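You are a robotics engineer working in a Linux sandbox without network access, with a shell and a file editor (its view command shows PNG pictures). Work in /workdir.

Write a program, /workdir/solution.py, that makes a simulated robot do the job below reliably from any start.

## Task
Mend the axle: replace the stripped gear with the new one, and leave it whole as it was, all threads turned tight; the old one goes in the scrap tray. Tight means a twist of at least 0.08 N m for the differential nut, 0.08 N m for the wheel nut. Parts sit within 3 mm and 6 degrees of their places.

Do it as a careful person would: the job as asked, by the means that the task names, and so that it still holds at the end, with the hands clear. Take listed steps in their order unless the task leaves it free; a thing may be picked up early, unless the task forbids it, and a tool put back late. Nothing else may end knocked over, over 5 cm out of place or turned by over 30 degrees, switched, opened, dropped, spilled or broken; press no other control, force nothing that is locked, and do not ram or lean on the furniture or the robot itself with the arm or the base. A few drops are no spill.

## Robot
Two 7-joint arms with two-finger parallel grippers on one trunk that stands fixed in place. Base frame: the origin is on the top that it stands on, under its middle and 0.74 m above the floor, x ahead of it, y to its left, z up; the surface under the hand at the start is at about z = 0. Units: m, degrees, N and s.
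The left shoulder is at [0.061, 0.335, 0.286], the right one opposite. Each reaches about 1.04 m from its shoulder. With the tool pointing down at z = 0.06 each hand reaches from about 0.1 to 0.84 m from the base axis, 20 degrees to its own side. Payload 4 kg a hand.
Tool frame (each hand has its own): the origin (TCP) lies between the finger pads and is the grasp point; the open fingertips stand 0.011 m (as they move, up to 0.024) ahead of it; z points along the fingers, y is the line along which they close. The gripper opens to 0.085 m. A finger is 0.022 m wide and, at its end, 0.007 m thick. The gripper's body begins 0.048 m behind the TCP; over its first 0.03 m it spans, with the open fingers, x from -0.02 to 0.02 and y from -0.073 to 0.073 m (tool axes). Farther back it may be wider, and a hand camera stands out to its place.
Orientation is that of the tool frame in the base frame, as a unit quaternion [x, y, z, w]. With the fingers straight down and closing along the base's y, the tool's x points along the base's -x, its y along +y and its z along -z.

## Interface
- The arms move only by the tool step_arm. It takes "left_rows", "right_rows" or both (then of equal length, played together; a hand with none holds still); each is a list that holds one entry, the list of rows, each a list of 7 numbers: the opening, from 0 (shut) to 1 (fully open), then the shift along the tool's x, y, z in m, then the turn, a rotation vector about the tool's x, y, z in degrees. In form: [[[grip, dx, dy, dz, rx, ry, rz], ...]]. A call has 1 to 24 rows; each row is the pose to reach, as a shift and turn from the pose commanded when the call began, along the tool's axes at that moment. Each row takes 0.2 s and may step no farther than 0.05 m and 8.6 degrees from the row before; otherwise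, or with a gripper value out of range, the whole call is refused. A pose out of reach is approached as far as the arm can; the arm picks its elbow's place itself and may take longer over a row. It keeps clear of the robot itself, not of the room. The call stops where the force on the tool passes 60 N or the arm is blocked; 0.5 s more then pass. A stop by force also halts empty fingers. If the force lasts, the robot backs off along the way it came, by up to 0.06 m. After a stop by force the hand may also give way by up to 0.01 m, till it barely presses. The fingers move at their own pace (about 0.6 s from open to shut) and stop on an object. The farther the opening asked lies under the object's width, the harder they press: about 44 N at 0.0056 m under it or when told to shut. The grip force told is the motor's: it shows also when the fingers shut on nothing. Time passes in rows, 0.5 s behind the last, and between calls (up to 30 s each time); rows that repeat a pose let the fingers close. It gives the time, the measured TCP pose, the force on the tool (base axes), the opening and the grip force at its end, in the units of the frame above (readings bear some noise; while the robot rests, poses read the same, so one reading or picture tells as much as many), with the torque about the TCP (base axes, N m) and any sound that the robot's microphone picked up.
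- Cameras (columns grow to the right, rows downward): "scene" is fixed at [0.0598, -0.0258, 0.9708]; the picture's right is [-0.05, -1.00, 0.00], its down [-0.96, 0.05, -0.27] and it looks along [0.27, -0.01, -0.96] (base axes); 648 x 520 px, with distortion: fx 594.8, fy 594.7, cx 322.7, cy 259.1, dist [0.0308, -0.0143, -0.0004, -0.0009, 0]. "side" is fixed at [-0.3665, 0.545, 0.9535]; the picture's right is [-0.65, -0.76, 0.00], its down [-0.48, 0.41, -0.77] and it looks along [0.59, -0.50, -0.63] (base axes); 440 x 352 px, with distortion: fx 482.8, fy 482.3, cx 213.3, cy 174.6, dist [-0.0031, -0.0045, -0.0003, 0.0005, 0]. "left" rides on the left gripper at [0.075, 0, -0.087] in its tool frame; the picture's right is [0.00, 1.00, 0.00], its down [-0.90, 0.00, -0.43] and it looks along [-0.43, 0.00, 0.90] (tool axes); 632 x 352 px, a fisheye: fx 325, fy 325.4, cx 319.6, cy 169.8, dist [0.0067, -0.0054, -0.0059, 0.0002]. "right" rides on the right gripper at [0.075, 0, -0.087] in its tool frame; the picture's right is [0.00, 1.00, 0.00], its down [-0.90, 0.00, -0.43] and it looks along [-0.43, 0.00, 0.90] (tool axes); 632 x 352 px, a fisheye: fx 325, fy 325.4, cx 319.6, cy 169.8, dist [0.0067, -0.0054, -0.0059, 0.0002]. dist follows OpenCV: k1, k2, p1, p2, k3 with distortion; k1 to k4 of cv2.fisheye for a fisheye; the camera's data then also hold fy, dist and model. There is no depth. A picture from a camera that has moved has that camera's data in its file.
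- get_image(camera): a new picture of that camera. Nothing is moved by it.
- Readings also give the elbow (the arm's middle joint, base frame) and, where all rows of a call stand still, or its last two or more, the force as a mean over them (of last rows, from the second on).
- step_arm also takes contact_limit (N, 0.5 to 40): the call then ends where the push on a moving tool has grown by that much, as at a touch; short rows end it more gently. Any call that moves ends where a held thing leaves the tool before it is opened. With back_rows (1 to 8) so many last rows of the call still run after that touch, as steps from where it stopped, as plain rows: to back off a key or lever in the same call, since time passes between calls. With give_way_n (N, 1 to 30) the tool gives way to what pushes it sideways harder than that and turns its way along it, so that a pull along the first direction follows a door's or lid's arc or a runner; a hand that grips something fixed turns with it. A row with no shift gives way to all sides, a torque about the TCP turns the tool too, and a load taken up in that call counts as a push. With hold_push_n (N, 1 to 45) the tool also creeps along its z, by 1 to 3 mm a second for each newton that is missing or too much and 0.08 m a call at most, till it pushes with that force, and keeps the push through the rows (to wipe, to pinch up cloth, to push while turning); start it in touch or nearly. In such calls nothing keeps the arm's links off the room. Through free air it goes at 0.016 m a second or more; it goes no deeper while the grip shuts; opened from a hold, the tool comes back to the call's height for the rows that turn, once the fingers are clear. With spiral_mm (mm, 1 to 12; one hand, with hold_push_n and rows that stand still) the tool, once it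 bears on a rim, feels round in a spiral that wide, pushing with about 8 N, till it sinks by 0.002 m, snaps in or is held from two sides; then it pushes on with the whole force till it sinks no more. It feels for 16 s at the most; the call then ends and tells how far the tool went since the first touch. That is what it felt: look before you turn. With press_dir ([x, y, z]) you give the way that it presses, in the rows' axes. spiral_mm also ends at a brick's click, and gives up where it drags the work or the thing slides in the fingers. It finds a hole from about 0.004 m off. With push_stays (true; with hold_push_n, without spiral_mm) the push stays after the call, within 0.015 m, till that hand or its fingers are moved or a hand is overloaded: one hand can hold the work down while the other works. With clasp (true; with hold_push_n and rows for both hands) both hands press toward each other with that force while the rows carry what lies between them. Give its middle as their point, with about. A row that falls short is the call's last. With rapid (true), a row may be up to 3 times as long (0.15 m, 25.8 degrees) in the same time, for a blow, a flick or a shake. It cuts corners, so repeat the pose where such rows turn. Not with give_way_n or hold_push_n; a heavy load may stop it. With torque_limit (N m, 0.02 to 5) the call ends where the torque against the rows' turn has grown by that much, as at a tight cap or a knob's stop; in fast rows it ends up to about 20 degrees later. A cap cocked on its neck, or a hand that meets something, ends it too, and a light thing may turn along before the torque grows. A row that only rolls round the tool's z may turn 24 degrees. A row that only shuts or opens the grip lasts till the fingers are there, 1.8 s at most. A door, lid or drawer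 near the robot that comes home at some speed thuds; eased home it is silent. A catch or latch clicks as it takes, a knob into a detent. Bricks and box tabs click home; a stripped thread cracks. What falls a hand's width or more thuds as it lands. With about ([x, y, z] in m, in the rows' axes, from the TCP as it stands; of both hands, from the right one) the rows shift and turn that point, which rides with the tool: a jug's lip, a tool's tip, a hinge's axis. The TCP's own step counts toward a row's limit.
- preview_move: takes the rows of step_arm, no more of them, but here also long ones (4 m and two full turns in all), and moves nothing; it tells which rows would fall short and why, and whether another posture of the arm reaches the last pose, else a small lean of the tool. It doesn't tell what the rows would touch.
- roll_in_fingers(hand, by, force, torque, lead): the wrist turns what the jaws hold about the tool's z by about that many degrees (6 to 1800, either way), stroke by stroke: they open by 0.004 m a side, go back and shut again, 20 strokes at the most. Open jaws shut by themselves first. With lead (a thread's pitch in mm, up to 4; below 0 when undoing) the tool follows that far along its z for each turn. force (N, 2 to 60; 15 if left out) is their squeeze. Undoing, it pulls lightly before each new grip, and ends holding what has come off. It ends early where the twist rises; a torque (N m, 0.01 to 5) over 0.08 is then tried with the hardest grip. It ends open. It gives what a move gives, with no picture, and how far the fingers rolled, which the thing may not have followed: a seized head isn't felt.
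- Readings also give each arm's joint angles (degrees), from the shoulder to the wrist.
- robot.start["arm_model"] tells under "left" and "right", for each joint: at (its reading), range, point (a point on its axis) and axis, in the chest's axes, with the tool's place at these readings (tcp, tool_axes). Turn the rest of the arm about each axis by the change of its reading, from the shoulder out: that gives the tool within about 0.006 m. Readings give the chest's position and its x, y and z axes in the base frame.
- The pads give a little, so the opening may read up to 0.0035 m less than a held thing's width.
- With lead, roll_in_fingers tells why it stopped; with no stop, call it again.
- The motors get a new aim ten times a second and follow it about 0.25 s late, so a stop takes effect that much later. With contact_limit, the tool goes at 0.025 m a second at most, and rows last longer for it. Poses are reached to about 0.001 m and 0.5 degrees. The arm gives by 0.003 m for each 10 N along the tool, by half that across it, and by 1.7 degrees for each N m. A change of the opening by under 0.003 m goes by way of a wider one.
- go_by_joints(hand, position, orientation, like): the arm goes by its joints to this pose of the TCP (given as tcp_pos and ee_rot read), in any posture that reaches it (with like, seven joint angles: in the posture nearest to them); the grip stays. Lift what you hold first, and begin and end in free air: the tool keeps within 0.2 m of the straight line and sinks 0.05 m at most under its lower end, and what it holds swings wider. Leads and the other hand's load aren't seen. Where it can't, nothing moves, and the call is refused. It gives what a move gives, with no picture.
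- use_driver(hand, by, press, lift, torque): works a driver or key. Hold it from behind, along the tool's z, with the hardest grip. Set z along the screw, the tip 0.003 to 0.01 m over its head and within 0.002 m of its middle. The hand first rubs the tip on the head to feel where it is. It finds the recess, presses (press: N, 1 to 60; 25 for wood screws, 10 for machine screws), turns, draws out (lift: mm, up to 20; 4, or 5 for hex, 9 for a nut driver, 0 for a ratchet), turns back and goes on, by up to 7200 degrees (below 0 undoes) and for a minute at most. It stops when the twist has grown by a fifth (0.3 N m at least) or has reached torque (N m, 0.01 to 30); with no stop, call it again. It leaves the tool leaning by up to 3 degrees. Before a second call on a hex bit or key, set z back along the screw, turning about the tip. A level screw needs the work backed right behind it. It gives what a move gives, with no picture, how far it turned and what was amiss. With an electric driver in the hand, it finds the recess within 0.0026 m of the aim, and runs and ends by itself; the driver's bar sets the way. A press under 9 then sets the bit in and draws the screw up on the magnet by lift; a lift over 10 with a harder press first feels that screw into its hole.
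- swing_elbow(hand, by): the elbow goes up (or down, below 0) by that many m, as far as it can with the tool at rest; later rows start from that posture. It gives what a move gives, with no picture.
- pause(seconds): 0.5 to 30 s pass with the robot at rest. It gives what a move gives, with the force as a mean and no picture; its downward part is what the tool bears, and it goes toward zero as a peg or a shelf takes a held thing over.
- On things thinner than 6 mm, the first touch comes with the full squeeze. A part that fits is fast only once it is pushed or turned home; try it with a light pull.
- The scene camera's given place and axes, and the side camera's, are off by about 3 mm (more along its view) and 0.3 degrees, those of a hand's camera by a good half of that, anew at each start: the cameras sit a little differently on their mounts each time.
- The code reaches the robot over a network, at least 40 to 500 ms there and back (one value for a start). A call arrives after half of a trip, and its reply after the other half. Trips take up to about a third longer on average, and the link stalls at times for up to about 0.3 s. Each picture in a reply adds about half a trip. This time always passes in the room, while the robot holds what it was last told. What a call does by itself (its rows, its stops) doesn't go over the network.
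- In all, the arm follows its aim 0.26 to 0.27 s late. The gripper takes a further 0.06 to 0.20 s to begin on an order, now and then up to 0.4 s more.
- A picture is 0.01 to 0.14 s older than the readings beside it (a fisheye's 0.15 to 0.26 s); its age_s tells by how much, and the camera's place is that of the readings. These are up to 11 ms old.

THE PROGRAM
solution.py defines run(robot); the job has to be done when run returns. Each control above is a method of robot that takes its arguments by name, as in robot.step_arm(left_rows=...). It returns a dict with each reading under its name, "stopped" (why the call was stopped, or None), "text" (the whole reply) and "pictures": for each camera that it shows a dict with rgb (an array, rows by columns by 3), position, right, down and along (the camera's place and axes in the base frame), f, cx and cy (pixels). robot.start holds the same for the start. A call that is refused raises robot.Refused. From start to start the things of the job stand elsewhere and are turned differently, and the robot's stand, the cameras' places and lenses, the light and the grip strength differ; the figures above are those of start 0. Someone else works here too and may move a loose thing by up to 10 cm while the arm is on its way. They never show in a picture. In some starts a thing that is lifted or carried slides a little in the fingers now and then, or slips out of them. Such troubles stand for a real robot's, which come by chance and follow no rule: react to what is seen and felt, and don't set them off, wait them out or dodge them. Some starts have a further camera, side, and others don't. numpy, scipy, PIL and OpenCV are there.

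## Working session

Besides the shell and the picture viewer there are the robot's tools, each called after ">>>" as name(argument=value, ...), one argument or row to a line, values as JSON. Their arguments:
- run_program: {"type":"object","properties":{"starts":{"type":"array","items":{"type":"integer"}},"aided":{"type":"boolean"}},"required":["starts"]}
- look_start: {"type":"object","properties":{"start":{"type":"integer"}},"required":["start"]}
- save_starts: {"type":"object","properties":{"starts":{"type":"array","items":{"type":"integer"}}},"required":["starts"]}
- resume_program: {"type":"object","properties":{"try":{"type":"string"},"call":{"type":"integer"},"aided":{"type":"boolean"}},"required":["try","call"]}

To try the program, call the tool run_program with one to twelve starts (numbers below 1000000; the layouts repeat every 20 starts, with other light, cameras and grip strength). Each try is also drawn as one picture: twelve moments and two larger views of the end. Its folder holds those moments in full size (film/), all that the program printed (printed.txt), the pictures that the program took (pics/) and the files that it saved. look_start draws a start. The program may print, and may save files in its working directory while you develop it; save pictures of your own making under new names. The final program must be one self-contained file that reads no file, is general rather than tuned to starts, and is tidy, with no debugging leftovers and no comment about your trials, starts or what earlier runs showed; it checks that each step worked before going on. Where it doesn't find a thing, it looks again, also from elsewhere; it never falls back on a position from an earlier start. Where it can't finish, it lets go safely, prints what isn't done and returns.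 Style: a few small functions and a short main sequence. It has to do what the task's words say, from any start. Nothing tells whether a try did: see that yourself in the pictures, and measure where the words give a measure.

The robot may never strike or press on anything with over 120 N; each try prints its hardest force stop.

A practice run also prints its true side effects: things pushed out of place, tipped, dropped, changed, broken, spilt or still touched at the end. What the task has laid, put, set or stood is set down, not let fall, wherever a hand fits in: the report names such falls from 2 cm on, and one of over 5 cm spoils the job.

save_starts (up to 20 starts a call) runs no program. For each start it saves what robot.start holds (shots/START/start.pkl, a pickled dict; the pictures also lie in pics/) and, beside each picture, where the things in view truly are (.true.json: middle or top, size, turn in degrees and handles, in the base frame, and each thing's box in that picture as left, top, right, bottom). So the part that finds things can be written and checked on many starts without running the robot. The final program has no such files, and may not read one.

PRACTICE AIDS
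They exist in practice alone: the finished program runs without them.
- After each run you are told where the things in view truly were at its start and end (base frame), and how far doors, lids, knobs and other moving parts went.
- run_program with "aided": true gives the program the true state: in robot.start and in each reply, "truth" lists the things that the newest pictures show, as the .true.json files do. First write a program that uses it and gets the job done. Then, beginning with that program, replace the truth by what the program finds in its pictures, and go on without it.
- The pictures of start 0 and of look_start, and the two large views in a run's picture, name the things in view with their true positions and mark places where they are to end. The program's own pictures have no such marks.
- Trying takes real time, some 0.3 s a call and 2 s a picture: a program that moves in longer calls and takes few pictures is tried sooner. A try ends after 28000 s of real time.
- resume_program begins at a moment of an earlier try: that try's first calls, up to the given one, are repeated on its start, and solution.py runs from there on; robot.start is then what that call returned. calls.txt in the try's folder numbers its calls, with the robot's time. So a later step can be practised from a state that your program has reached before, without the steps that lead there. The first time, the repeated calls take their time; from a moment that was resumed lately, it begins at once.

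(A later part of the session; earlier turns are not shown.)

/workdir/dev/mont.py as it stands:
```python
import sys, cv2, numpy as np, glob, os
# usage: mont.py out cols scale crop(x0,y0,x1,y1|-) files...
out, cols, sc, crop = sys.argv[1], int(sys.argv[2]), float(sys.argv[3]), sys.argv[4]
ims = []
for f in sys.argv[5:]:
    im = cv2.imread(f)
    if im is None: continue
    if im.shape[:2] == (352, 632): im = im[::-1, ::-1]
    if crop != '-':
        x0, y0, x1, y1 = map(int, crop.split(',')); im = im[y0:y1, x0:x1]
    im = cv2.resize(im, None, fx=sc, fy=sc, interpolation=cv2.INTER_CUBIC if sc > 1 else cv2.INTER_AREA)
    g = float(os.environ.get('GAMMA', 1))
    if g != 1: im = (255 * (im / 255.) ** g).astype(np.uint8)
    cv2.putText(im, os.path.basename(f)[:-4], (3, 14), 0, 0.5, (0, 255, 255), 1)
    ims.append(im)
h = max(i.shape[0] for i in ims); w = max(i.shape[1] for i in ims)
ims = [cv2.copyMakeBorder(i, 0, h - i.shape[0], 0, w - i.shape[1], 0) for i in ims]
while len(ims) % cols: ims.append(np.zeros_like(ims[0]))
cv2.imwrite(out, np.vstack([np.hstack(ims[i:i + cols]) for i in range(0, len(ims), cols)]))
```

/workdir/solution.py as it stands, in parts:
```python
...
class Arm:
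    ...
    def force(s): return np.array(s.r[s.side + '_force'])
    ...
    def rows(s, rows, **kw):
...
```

```bash
cd /workdir; cat > dev/wrap.py <<'EOF'


# ---------------- development wrapper ----------------
import pickle as _pk, time as _time, sys as _sys
np.set_printoptions(suppress=True, precision=4, linewidth=220)
_LOG = open('log.txt', 'w')
def log(*a): print(*a, file=_LOG, flush=True)

class _Spy:
    def __init__(s, robot):
        s._r, s.start, s.Refused, s.n, s.truth, s.last = robot, robot.start, robot.Refused, 0, robot.start.get('truth'), robot.start
    def __getattr__(s, name):
        f = getattr(s._r, name)
        def call(**kw):
            fr = _sys._getframe(1); who = []
            while fr and fr.f_code.co_name not in ('run', '_run'):
                who.append(fr.f_code.co_name); fr = fr.f_back
            who = '/'.join(w for w in reversed(who) if w not in ('play', 'call', '<listcomp>', '<genexpr>', '<lambda>'))
            try:
                r = f(**kw)
            except s.Refused as e:
                log('   REFUSED', who, name, e); raise
            s.n += name != 'preview_move'
            if name == 'preview_move':
                log('   preview', who, r['text'][:300]); return r
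            s.last = r
            if name == 'get_image':
                cam = kw['camera']; s.truth = r.get('truth')
                _pk.dump({'pic': r['pictures'][cam], 'truth': s.truth, 'who': who, 'cam': cam, 'tag': _TAG[0], 'r': {k: v for k, v in r.items() if k not in ('pictures', 'truth')}}, open(f'p{s.n:03d}.pkl', 'wb'))
                log(f'{s.n:3d} t{r["clock"]:.0f} {who} PIC {cam} {_TAG[0]}')
                return r
            k = kw.get('hand') or ('left' if 'left_rows' in kw else 'right' if 'right_rows' in kw else 'left')
            R = Rot.from_quat(r[k + '_ee_rot']); x = R.apply([-1, 0, 0]); a = R.apply([0, 0, 1])
            ex = [l for l in r['text'].split('\n') if l and not l.startswith(('left_', 'right_', 'left joints', 'right joints', 'chest', 'clock', 'stopped in'))]
            st = (r['stopped'] or '').replace('stopped in ', '').replace('the commanded pose', 'cmd')
            st = st.replace("the force on the tool changed by as much as was asked; cmd now lies on the row's line, as far along as the tool got", 'TOUCH').replace('; cmd is now the measured one', '')
            log(f"{s.n:3d} t{r['clock']:.0f} {who} {k[0].upper()} {np.round(np.array(r[k + '_tcp_pos']) * 1e3, 1)} yaw{np.degrees(np.arctan2(x[1], x[0])):.0f} tl{np.round(np.degrees(a[:2]), 1)} F{r[k + '_force']} Mz{r[k + '_moment'][2]} g{r[k + '_finger_gap'] * 1e3:.1f}/{r[k + '_gripper_force']:.0f} J{[int(v) for v in r[k + '_joint angles']]} ey{r[k + '_elbow'][1]:.2f}", st, ex or '')
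            return r
        return call

_TAG = ['']
_run = run
def run(robot):
    t = _time.time()
    _run(_Spy(robot))
    log('wall', round(_time.time() - t), 'began', round(t) % 100000)
EOF
cat > dev/motion.py <<'EOF'
import numpy as np
import cv2
from scipy.spatial.transform import Rotation as Rot

UP = np.array([0.0, 0.0, 1.0])
FULL_GAP = 0.085
SHOULDER = {'left': np.array([0.061, 0.335, 0.286]), 'right': np.array([0.061, -0.335, 0.286])}
WRIST_TO_TCP = 0.31


class Dropped(Exception):
    """The held part has left the fingers."""


class Stuck(Exception):
    """A step could not be done."""


def wrap(angle):
    return (angle + 180.0) % 360.0 - 180.0


def down(yaw=180.0, pitch=0.0):
    """Fingers down. At yaw 180 the camera is on the far side; pitch swings the fingers toward the camera's side."""
    return Rot.from_euler('ZY', [yaw, 180.0 + pitch], degrees=True)


def yaw_of(rot):
    closing = rot.apply([0, 1, 0])
    return np.degrees(np.arctan2(-closing[0], closing[1]))


def tip_length(gap):
    """How far the fingertips stand ahead of the TCP at this opening."""
    return float(np.interp(gap, [0.02, 0.04, 0.05, 0.06, 0.073, 0.085], [0.0244, 0.0226, 0.0210, 0.0188, 0.0152, 0.011]))


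class Hand:
    """One arm: keeps track of the pose last commanded and turns goals into rows."""

    def __init__(self, robot, side):
        self.robot, self.side = robot, side
        self.load = None
        self.read(robot.start)
        self.aim_gap = self.gap
        self.sync()

    def read(self, reply):
        self.reply, self.stopped = reply, reply['stopped']
        self.pos = np.array(reply[self.side + '_tcp_pos'])
        self.rot = Rot.from_quat(reply[self.side + '_ee_rot'])
        self.force = np.array(reply[self.side + '_force'])
        self.twist = reply[self.side + '_moment'][2]
        self.gap = reply[self.side + '_finger_gap']
        self.joints = reply[self.side + '_joint angles']

    def sync(self):
        self.aim_pos, self.aim_rot = self.pos, self.rot

    def play(self, rows, **limits):
        """Run rows of (gap, shift, turn), given in tool axes from the commanded pose."""
        listed = [[float(np.clip(gap / FULL_GAP, 0, 1)), *map(float, shift), *map(float, turn)] for gap, shift, turn in rows]
        self.read(self.robot.step_arm(**{self.side + '_rows': [listed]}, **limits))
        self.aim_gap, shift, turn = rows[-1]
        start, way = self.aim_pos, self.aim_rot.apply(shift)
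        self.aim_pos, self.aim_rot = start + way, self.aim_rot * Rot.from_rotvec(turn, degrees=True)
        if self.stopped and "row's line" in self.stopped and np.linalg.norm(turn) < 3:
            self.aim_pos = start + way * ((self.pos - start) @ way) / max(way @ way, 1e-12)
        elif self.stopped or np.linalg.norm(self.pos - self.aim_pos) > 0.012:
            self.sync()
        elif 'hold_push_n' in limits:
            self.aim_pos[2] = self.pos[2] - 0.0003 * self.force[2]
        elif np.linalg.norm(self.force) < 2.0:
            gain = 0.3 if np.linalg.norm(self.pos - self.aim_pos) < 0.003 else 0.7
            self.aim_pos = self.aim_pos + gain * (self.pos - self.aim_pos)
            self.aim_rot = Rot.from_rotvec(gain * (self.rot * self.aim_rot.inv()).as_rotvec()) * self.aim_rot
        if self.load and self.gap < self.load.width - 0.005 and self.gap < self.aim_gap + 0.002:
            self.load = None
            raise Dropped()

    def free_yaw(self, pos):
        """The yaw at which the last joint is in the middle of its range."""
        dx, dy, _ = pos - SHOULDER[self.side]
        return np.degrees(np.arctan2(dy, dx)) + 180.0

    def winding(self):
        """How far the tool is turned from free_yaw, counted through the last joint."""
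        joint = self.joints[6] * (-1 if self.side == 'left' else 1)
        return joint + wrap(yaw_of(self.aim_rot) - self.free_yaw(self.aim_pos) - joint)

    def roll_rows(self, angle, gap, shift=(0, 0, 0), start=(0, 0, 0), pace=24.0):
        n = max(1, int(np.ceil(abs(angle) / pace)))
        return [(gap, np.add(start, np.multiply(shift, k / n)), (0, 0, angle * k / n)) for k in range(1, n + 1)]

    def go(self, pos=None, rot=None, gap=None, step=0.04, **limits):
        """Move in a straight line; a large change of yaw is rolled first, the way that the wrist allows."""
        pos = self.aim_pos if pos is None else np.asarray(pos, float)
        rot = self.aim_rot if rot is None else rot
        gap = self.aim_gap if gap is None else gap
        turn = wrap(yaw_of(rot) - yaw_of(self.aim_rot))
        if abs(turn) > 50:
            wanted = wrap(yaw_of(rot) - self.free_yaw(pos)) + self.free_yaw(pos) - self.free_yaw(self.aim_pos)
            turn += 360 * np.round((wanted - self.winding() - turn) / 360)
            if self.aim_rot.apply(UP)[2] > -0.999:
                self.go(rot=down(yaw_of(self.aim_rot)))
            self.play(self.roll_rows(-turn, self.aim_gap))
        for _ in range(3):
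            shift = self.aim_rot.inv().apply(pos - self.aim_pos)
            turn = (self.aim_rot.inv() * rot).as_rotvec(degrees=True)
            n = int(max(1, np.ceil(np.linalg.norm(shift) / step), np.ceil(np.linalg.norm(turn) / 8)))
            count = min(24, n + (np.linalg.norm(shift) > 0.05 and not limits))
            self.play([(gap, shift * min(k, n) / n, turn * min(k, n) / n) for k in range(1, count + 1)], **limits)
            if n <= 24 or self.stopped:
                return

    def reach(self, pos, rot=None, gap=None, within=0.0008, step=0.04):
        """Go to a pose in free air and correct till the readings are close to it."""
        rot = self.aim_rot if rot is None else rot
        for _ in range(5):
            self.go(pos, rot, gap, step)
            if self.stopped or np.all(np.abs(self.pos - pos) < within):
                break
        if np.linalg.norm(self.pos - pos) > 0.006:
            raise Stuck(f'the {self.side} hand did not get to {np.round(pos, 3)}')

    def set_gap(self, gap):
        self.play([(gap, (0, 0, 0), (0, 0, 0))])

    def repose(self, pos, rot):
        """Go by the joints into the plain posture, with the elbow straight up."""
        sign = -1 if self.side == 'left' else 1
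        free = self.free_yaw(np.asarray(pos))
        like = [sign * (free - 180), 10, 0, 90, 0, 80, sign * wrap(yaw_of(rot) - free)]
        self.read(self.robot.go_by_joints(hand=self.side, position=[float(v) for v in pos], orientation=rot.as_quat().tolist(),
                                          like=[float(v) for v in like]))
        self.sync()

    def picture(self):
        return self.robot.get_image(camera=self.side)['pictures'][self.side]
EOF
cat dev/motion.py > solution.py; cat >> solution.py <<'EOF'

def run(robot):
    L, R = Hand(robot, 'left'), Hand(robot, 'right')
    for H, p, r in ((R, [0.30, -0.32, 0.42], down(180)), (L, [0.28, 0.08, 0.30], down(180, 15))):
        try:
            H.repose(p, r)
        except robot.Refused as e:
            print('refused', e)
    L.picture()
    robot.get_image(camera='scene')
EOF
cat dev/wrap.py >> solution.py
```

```text
(no output)
```

>>> run_program(
  starts=[3,5,6,15],
  aided=true,
)

```text
start 3: the program crashed; ended at 14 s after 3 calls; force stops 0; side effects: none; picture: runs/011_start3/film.png
truly, at the start (base frame, m): new gear middle [0.148, 0.205, 0.019], turned -90.0 degrees; foam wheel middle [0.133, 0.04, 0.086], turned -90.0 degrees; wheel nut middle [0.133, 0.04, 0.115], turned -90.0 degrees; stripped gear middle [0.133, 0.04, 0.056], turned -90.0 degrees; scrap tray top [0.167, -0.138, 0.006], turned 59.0 degrees; leaflet middle [0.433, 0.013, 0.133], turned -91.0 degrees; leaflet middle [0.439, 0.66, 0.133], turned -90.0 degrees; drive cup middle [0.233, 0.47, 0.015], turned -90.0 degrees; belt pulley middle [0.233, 0.535, 0.009], turned -90.0 degrees; small bearing carrier middle [0.16, 0.43, 0.008], turned -90.0 degrees; small bearing carrier middle [0.16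, 0.485, 0.008], turned -90.0 degrees
truly, at the end (base frame, m): new gear middle [0.148, 0.205, 0.019], turned -90.0 degrees; foam wheel middle [0.133, 0.04, 0.086], turned -90.0 degrees; wheel nut middle [0.133, 0.04, 0.115], turned -90.0 degrees; stripped gear middle [0.133, 0.04, 0.056], turned -90.0 degrees; scrap tray top [0.167, -0.138, 0.006], turned 59.0 degrees; leaflet middle [0.433, 0.013, 0.133], turned -91.0 degrees; scrap tray middle [0.167, -0.138, 0.013], turned -121.0 degrees
Traceback (most recent call last):
  File "solution.py", line 194, in run
    _run(_Spy(robot))
    ~~~~^^^^^^^^^^^^^
  File "solution.py", line 148, in run
    L.picture()
    ~~~~~~~~~^^
  File "solution.py", line 139, in picture
    return self.robot.get_image(camera=self.side)['pictures'][self.side]
           ~~~~~~~~~~~~~~~~~~~~^^^^^^^^^^^^^^^^^^
  File "solution.py", line 179, in call
    log(f'{s.n:3d} t{r["clock"]:.0f} {who} PIC {cam} {_TAG[0]}')
                     ~^^^^^^^^^
KeyError: 'clock'

start 5: the program crashed; ended at 16 s after 3 calls; force stops 0; side effects: none; picture: runs/011_start5/film.png
truly, at the start (base frame, m): new gear middle [0.298, 0.205, 0.019], turned -90.0 degrees; foam wheel middle [0.283, 0.04, 0.086], turned -90.0 degrees; wheel nut middle [0.283, 0.04, 0.115], turned -90.0 degrees; stripped gear middle [0.283, 0.04, 0.056], turned -90.0 degrees; scrap tray top [0.262, -0.096, 0.006], turned 80.0 degrees; leaflet middle [0.592, 0.067, 0.133], turned -89.0 degrees; drive cup middle [0.383, 0.47, 0.015], turned -90.0 degrees; scrap tray middle [0.262, -0.096, 0.013], turned -100.0 degrees; small bearing carrier middle [0.31, 0.43, 0.008], turned -90.0 degrees; small bearing carrier middle [0.31, 0.485, 0.008], turned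 -90.0 degrees; belt pulley middle [0.383, 0.535, 0.009], turned -90.0 degrees; upper gear case middle [0.228, 0.459, 0.013], turned -90.0 degrees; large bearing carrier middle [0.318, 0.54, 0.008], turned -90.0 degrees
truly, at the end (base frame, m): new gear middle [0.298, 0.205, 0.019], turned -90.0 degrees; foam wheel middle [0.283, 0.04, 0.086], turned -90.0 degrees; wheel nut middle [0.283, 0.04, 0.115], turned -90.0 degrees; stripped gear middle [0.283, 0.04, 0.056], turned -90.0 degrees; scrap tray top [0.262, -0.096, 0.006], turned 80.0 degrees; scrap tray middle [0.262, -0.096, 0.013], turned -100.0 degrees; leaflet middle [0.592, 0.067, 0.133], turned -89.0 degrees
Traceback (most recent call last):
  File "solution.py", line 194, in run
    _run(_Spy(robot))
    ~~~~^^^^^^^^^^^^^
  File "solution.py", line 148, in run
    L.picture()
    ~~~~~~~~~^^
  File "solution.py", line 139, in picture
    return self.robot.get_image(camera=self.side)['pictures'][self.side]
           ~~~~~~~~~~~~~~~~~~~~^^^^^^^^^^^^^^^^^^
  File "solution.py", line 179, in call
    log(f'{s.n:3d} t{r["clock"]:.0f} {who} PIC {cam} {_TAG[0]}')
                     ~^^^^^^^^^
KeyError: 'clock'

start 6: the program crashed; ended at 19 s after 3 calls; force stops 0; side effects: none; picture: runs/011_start6/film.png
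truly, at the start (base frame, m): new gear middle [0.248, 0.205, 0.019], turned -90.0 degrees; foam wheel middle [0.233, 0.04, 0.086], turned -90.0 degrees; wheel nut middle [0.233, 0.04, 0.115], turned -90.0 degrees; stripped gear middle [0.233, 0.04, 0.056], turned -90.0 degrees; scrap tray top [0.225, -0.096, 0.006], turned 94.0 degrees; leaflet middle [0.541, 0.03, 0.133], turned -88.0 degrees; scrap tray middle [0.225, -0.096, 0.013], turned -86.0 degrees; drive cup middle [0.333, 0.47, 0.015], turned -90.0 degrees; small bearing carrier middle [0.26, 0.43, 0.008], turned -90.0 degrees; small bearing carrier middle [0.26, 0.485, 0.008], turned -90.0 degrees; belt pulley middle [0.333, 0.535, 0.009], turned -90.0 degrees; upper gear case middle [0.178, 0.459, 0.013], turned -90.0 degrees; large bearing carrier middle [0.268, 0.54, 0.008], turned -90.0 degrees
truly, at the end (base frame, m): new gear middle [0.248, 0.205, 0.019], turned -90.0 degrees; foam wheel middle [0.233, 0.04, 0.086], turned -90.0 degrees; wheel nut middle [0.233, 0.04, 0.115], turned -90.0 degrees; stripped gear middle [0.233, 0.04, 0.056], turned -90.0 degrees; scrap tray top [0.225, -0.096, 0.006], turned 94.0 degrees; leaflet middle [0.541, 0.03, 0.133], turned -88.0 degrees; scrap tray middle [0.225, -0.096, 0.013], turned -86.0 degrees
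Traceback (most recent call last):
  File "solution.py", line 194, in run
    _run(_Spy(robot))
    ~~~~^^^^^^^^^^^^^
  File "solution.py", line 148, in run
    L.picture()
    ~~~~~~~~~^^
  File "solution.py", line 139, in picture
    return self.robot.get_image(camera=self.side)['pictures'][self.side]
           ~~~~~~~~~~~~~~~~~~~~^^^^^^^^^^^^^^^^^^
  File "solution.py", line 179, in call
    log(f'{s.n:3d} t{r["clock"]:.0f} {who} PIC {cam} {_TAG[0]}')
                     ~^^^^^^^^^
KeyError: 'clock'

start 15: the program crashed; ended at 14 s after 3 calls; force stops 0; side effects: none; picture: runs/011_start15/film.png
truly, at the start (base frame, m): new gear middle [0.198, 0.205, 0.019], turned -90.0 degrees; foam wheel middle [0.183, 0.04, 0.086], turned -90.0 degrees; wheel nut middle [0.183, 0.04, 0.115], turned -90.0 degrees; stripped gear middle [0.183, 0.04, 0.056], turned -90.0 degrees; scrap tray top [0.194, -0.109, 0.006], turned 106.0 degrees; leaflet middle [0.491, 0.003, 0.133], turned -88.0 degrees; drive cup middle [0.283, 0.47, 0.015], turned -90.0 degrees; scrap tray middle [0.194, -0.109, 0.013], turned -74.0 degrees
truly, at the end (base frame, m): new gear middle [0.198, 0.205, 0.019], turned -90.0 degrees; foam wheel middle [0.183, 0.04, 0.086], turned -90.0 degrees; wheel nut middle [0.183, 0.04, 0.115], turned -90.0 degrees; stripped gear middle [0.183, 0.04, 0.056], turned -90.0 degrees; scrap tray top [0.194, -0.109, 0.006], turned 106.0 degrees; leaflet middle [0.491, 0.003, 0.133], turned -88.0 degrees; scrap tray middle [0.194, -0.109, 0.013], turned -74.0 degrees
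Traceback (most recent call last):
  File "solution.py", line 194, in run
    _run(_Spy(robot))
    ~~~~^^^^^^^^^^^^^
  File "solution.py", line 148, in run
    L.picture()
    ~~~~~~~~~^^
  File "solution.py", line 139, in picture
    return self.robot.get_image(camera=self.side)['pictures'][self.side]
           ~~~~~~~~~~~~~~~~~~~~^^^^^^^^^^^^^^^^^^
  File "solution.py", line 179, in call
    log(f'{s.n:3d} t{r["clock"]:.0f} {who} PIC {cam} {_TAG[0]}')
                     ~^^^^^^^^^
KeyError: 'clock'
```

```bash
cd /workdir; for d in $(ls -d runs/* | tail -4); do echo $d; cat $d/log.txt; done; python3 dev/mont.py /tmp/a.png 4 0.7 - $(for d in $(ls -d runs/* | tail -4); do ls $d/pics/*left.png | tail -1; done) $(for d in $(ls -d runs/* | tail -4); do ls $d/pics/*scene.png | tail -1; done)
```

```text
runs/011_start15
  1 t8 repose R [ 299.9 -320.5  419.7] yaw180 tl[0. 0.] F[0.4, -0.9, 0.6] Mz0.01 g84.9/0 J[-5, -9, -5, 94, 0, 95, 0] ey-0.33  
  2 t14 repose L [280.1  80.4 300.1] yaw180 tl[14.9  0. ] F[0.1, 0.1, -0.5] Mz0.0 g85.1/0 J[66, -1, 6, 111, 14, 63, -66] ey0.34  
runs/011_start3
  1 t8 repose R [ 300.1 -319.9  420.1] yaw180 tl[0. 0.] F[-0.2, -0.3, 0.3] Mz0.01 g85.1/0 J[-5, -9, -5, 94, -1, 95, 0] ey-0.33  
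  2 t14 repose L [279.7  80.2 299.8] yaw180 tl[14.9 -0.2] F[0.7, -0.3, -0.1] Mz0.01 g85.1/0 J[57, -1, -3, 111, 14, 63, -66] ey0.34  
runs/011_start5
  1 t8 repose R [ 299.9 -320.5  420. ] yaw180 tl[0.2 0. ] F[0.1, -0.5, -0.6] Mz0.02 g85.4/0 J[-4, -10, -5, 94, 0, 95, 0] ey-0.33  
  2 t16 repose L [280.3  80.1 299.8] yaw180 tl[14.9  0.2] F[-0.4, 0.4, -0.5] Mz0.0 g85.1/0 J[37, 0, -23, 110, 14, 63, -65] ey0.34  
runs/011_start6
  1 t8 repose R [ 300.1 -319.6  420.2] yaw180 tl[-0.2  0.1] F[0.6, 0.4, -0.3] Mz0.0 g85.1/0 J[-7, -9, -7, 94, -1, 95, 0] ey-0.33  
  2 t18 repose L [279.6  80.5 299.7] yaw180 tl[14.8  0.2] F[0.4, 0.2, -0.3] Mz0.01 g85.0/0 J[55, 0, -5, 111, 14, 63, -66] ey0.34  
```

View /tmp/a.png

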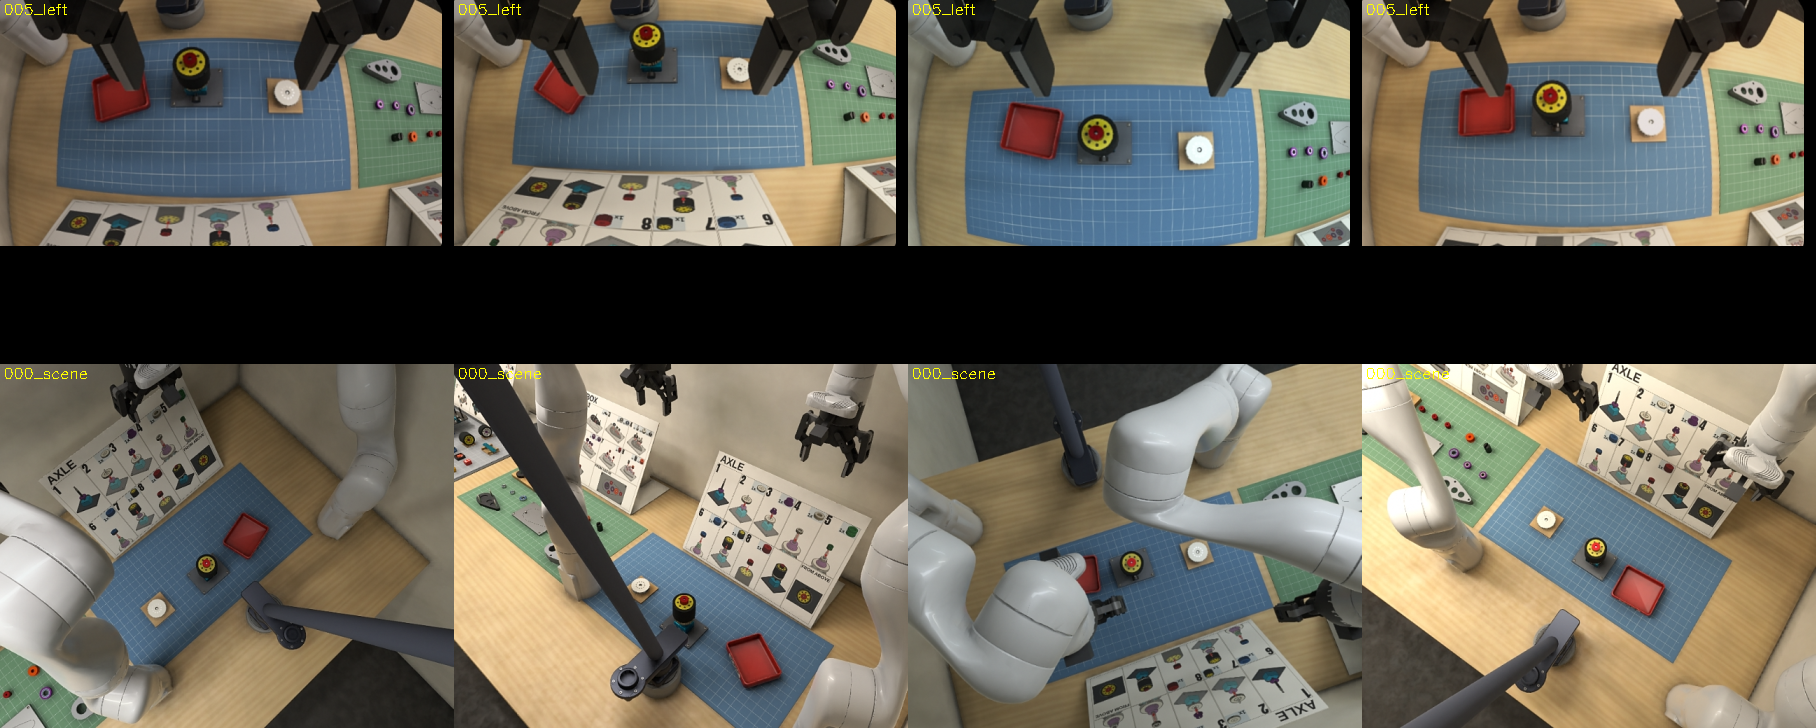

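```bash
cd /workdir; ls; ls dev runs; cat dev/motion.py; cat dev/wrap.py
```

```text
dev
pics
runs
shots
solution.py
start0
dev:
base.py
kin.py
mont.py
motion.py
wrap.py

runs:
002_start0
003_start0
004_start0
005_start0
006_start0
007_start0
008_start0
009_start0
010_start0
011_start15
011_start3
011_start5
011_start6
import numpy as np
import cv2
from scipy.spatial.transform import Rotation as Rot

UP = np.array([0.0, 0.0, 1.0])
FULL_GAP = 0.085
SHOULDER = {'left': np.array([0.061, 0.335, 0.286]), 'right': np.array([0.061, -0.335, 0.286])}
WRIST_TO_TCP = 0.31


class Dropped(Exception):
    """The held part has left the fingers."""


class Stuck(Exception):
    """A step could not be done."""


def wrap(angle):
    return (angle + 180.0) % 360.0 - 180.0


def down(yaw=180.0, pitch=0.0):
    """Fingers down. At yaw 180 the camera is on the far side; pitch swings the fingers toward the camera's side."""
    return Rot.from_euler('ZY', [yaw, 180.0 + pitch], degrees=True)


def yaw_of(rot):
    closing = rot.apply([0, 1, 0])
    return np.degrees(np.arctan2(-closing[0], closing[1]))


def tip_length(gap):
    """How far the fingertips stand ahead of the TCP at this opening."""
    return float(np.interp(gap, [0.02, 0.04, 0.05, 0.06, 0.073, 0.085], [0.0244, 0.0226, 0.0210, 0.0188, 0.0152, 0.011]))


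class Hand:
    """One arm: keeps track of the pose last commanded and turns goals into rows."""

    def __init__(self, robot, side):
        self.robot, self.side = robot, side
        self.load = None
        self.read(robot.start)
        self.aim_gap = self.gap
        self.sync()

    def read(self, reply):
        self.reply, self.stopped = reply, reply['stopped']
        self.pos = np.array(reply[self.side + '_tcp_pos'])
        self.rot = Rot.from_quat(reply[self.side + '_ee_rot'])
        self.force = np.array(reply[self.side + '_force'])
        self.twist = reply[self.side + '_moment'][2]
        self.gap = reply[self.side + '_finger_gap']
        self.joints = reply[self.side + '_joint angles']

    def sync(self):
        self.aim_pos, self.aim_rot = self.pos, self.rot

    def play(self, rows, **limits):
        """Run rows of (gap, shift, turn), given in tool axes from the commanded pose."""
        listed = [[float(np.clip(gap / FULL_GAP, 0, 1)), *map(float, shift), *map(float, turn)] for gap, shift, turn in rows]
        self.read(self.robot.step_arm(**{self.side + '_rows': [listed]}, **limits))
        self.aim_gap, shift, turn = rows[-1]
        start, way = self.aim_pos, self.aim_rot.apply(shift)
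        self.aim_pos, self.aim_rot = start + way, self.aim_rot * Rot.from_rotvec(turn, degrees=True)
        if self.stopped and "row's line" in self.stopped and np.linalg.norm(turn) < 3:
            self.aim_pos = start + way * ((self.pos - start) @ way) / max(way @ way, 1e-12)
        elif self.stopped or np.linalg.norm(self.pos - self.aim_pos) > 0.012:
            self.sync()
        elif 'hold_push_n' in limits:
            self.aim_pos[2] = self.pos[2] - 0.0003 * self.force[2]
        elif np.linalg.norm(self.force) < 2.0:
            gain = 0.3 if np.linalg.norm(self.pos - self.aim_pos) < 0.003 else 0.7
            self.aim_pos = self.aim_pos + gain * (self.pos - self.aim_pos)
            self.aim_rot = Rot.from_rotvec(gain * (self.rot * self.aim_rot.inv()).as_rotvec()) * self.aim_rot
        if self.load and self.gap < self.load.width - 0.005 and self.gap < self.aim_gap + 0.002:
            self.load = None
            raise Dropped()

    def free_yaw(self, pos):
        """The yaw at which the last joint is in the middle of its range."""
        dx, dy, _ = pos - SHOULDER[self.side]
        return np.degrees(np.arctan2(dy, dx)) + 180.0

    def winding(self):
        """How far the tool is turned from free_yaw, counted through the last joint."""
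        joint = self.joints[6] * (-1 if self.side == 'left' else 1)
        return joint + wrap(yaw_of(self.aim_rot) - self.free_yaw(self.aim_pos) - joint)

    def roll_rows(self, angle, gap, shift=(0, 0, 0), start=(0, 0, 0), pace=24.0):
        n = max(1, int(np.ceil(abs(angle) / pace)))
        return [(gap, np.add(start, np.multiply(shift, k / n)), (0, 0, angle * k / n)) for k in range(1, n + 1)]

    def go(self, pos=None, rot=None, gap=None, step=0.04, **limits):
        """Move in a straight line; a large change of yaw is rolled first, the way that the wrist allows."""
        pos = self.aim_pos if pos is None else np.asarray(pos, float)
        rot = self.aim_rot if rot is None else rot
        gap = self.aim_gap if gap is None else gap
        turn = wrap(yaw_of(rot) - yaw_of(self.aim_rot))
        if abs(turn) > 50:
            wanted = wrap(yaw_of(rot) - self.free_yaw(pos)) + self.free_yaw(pos) - self.free_yaw(self.aim_pos)
            turn += 360 * np.round((wanted - self.winding() - turn) / 360)
            if self.aim_rot.apply(UP)[2] > -0.999:
                self.go(rot=down(yaw_of(self.aim_rot)))
            self.play(self.roll_rows(-turn, self.aim_gap))
        for _ in range(3):
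            shift = self.aim_rot.inv().apply(pos - self.aim_pos)
            turn = (self.aim_rot.inv() * rot).as_rotvec(degrees=True)
            n = int(max(1, np.ceil(np.linalg.norm(shift) / step), np.ceil(np.linalg.norm(turn) / 8)))
            count = min(24, n + (np.linalg.norm(shift) > 0.05 and not limits))
            self.play([(gap, shift * min(k, n) / n, turn * min(k, n) / n) for k in range(1, count + 1)], **limits)
            if n <= 24 or self.stopped:
                return

    def reach(self, pos, rot=None, gap=None, within=0.0008, step=0.04):
        """Go to a pose in free air and correct till the readings are close to it."""
        rot = self.aim_rot if rot is None else rot
        for _ in range(5):
            self.go(pos, rot, gap, step)
            if self.stopped or np.all(np.abs(self.pos - pos) < within):
                break
        if np.linalg.norm(self.pos - pos) > 0.006:
            raise Stuck(f'the {self.side} hand did not get to {np.round(pos, 3)}')

    def set_gap(self, gap):
        self.play([(gap, (0, 0, 0), (0, 0, 0))])

    def repose(self, pos, rot):
        """Go by the joints into the plain posture, with the elbow straight up."""
        sign = -1 if self.side == 'left' else 1
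        free = self.free_yaw(np.asarray(pos))
        like = [sign * (free - 180), 10, 0, 90, 0, 80, sign * wrap(yaw_of(rot) - free)]
        self.read(self.robot.go_by_joints(hand=self.side, position=[float(v) for v in pos], orientation=rot.as_quat().tolist(),
                                          like=[float(v) for v in like]))
        self.sync()

    def picture(self):
        return self.robot.get_image(camera=self.side)['pictures'][self.side]


# ---------------- development wrapper ----------------
import pickle as _pk, time as _time, sys as _sys
np.set_printoptions(suppress=True, precision=4, linewidth=220)
_LOG = open('log.txt', 'w')
def log(*a): print(*a, file=_LOG, flush=True)

class _Spy:
    def __init__(s, robot):
        s._r, s.start, s.Refused, s.n, s.truth, s.last = robot, robot.start, robot.Refused, 0, robot.start.get('truth'), robot.start
    def __getattr__(s, name):
        f = getattr(s._r, name)
        def call(**kw):
            fr = _sys._getframe(1); who = []
            while fr and fr.f_code.co_name not in ('run', '_run'):
                who.append(fr.f_code.co_name); fr = fr.f_back
            who = '/'.join(w for w in reversed(who) if w not in ('play', 'call', '<listcomp>', '<genexpr>', '<lambda>'))
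            try:
                r = f(**kw)
            except s.Refused as e:
                log('   REFUSED', who, name, e); raise
            s.n += name != 'preview_move'
            if name == 'preview_move':
                log('   preview', who, r['text'][:300]); return r
            s.last = r
            if name == 'get_image':
                cam = kw['camera']; s.truth = r.get('truth')
                _pk.dump({'pic': r['pictures'][cam], 'truth': s.truth, 'who': who, 'cam': cam, 'tag': _TAG[0], 'r': {k: v for k, v in r.items() if k not in ('pictures', 'truth')}}, open(f'p{s.n:03d}.pkl', 'wb'))
                log(f'{s.n:3d} t{r["clock"]:.0f} {who} PIC {cam} {_TAG[0]}')
                return r
            k = kw.get('hand') or ('left' if 'left_rows' in kw else 'right' if 'right_rows' in kw else 'left')
            R = Rot.from_quat(r[k + '_ee_rot']); x = R.apply([-1, 0, 0]); a = R.apply([0, 0, 1])
            ex = [l for l in r['text'].split('\n') if l and not l.startswith(('left_', 'right_', 'left joints', 'right joints', 'chest', 'clock', 'stopped in'))]
            st = (r['stopped'] or '').replace('stopped in ', '').replace('the commanded pose', 'cmd')
            st = st.replace("the force on the tool changed by as much as was asked; cmd now lies on the row's line, as far along as the tool got", 'TOUCH').replace('; cmd is now the measured one', '')
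            log(f"{s.n:3d} t{r['clock']:.0f} {who} {k[0].upper()} {np.round(np.array(r[k + '_tcp_pos']) * 1e3, 1)} yaw{np.degrees(np.arctan2(x[1], x[0])):.0f} tl{np.round(np.degrees(a[:2]), 1)} F{r[k + '_force']} Mz{r[k + '_moment'][2]} g{r[k + '_finger_gap'] * 1e3:.1f}/{r[k + '_gripper_force']:.0f} J{[int(v) for v in r[k + '_joint angles']]} ey{r[k + '_elbow'][1]:.2f}", st, ex or '')
            return r
        return call

_TAG = ['']
_run = run
def run(robot):
    t = _time.time()
    _run(_Spy(robot))
    log('wall', round(_time.time() - t), 'began', round(t) % 100000)
```

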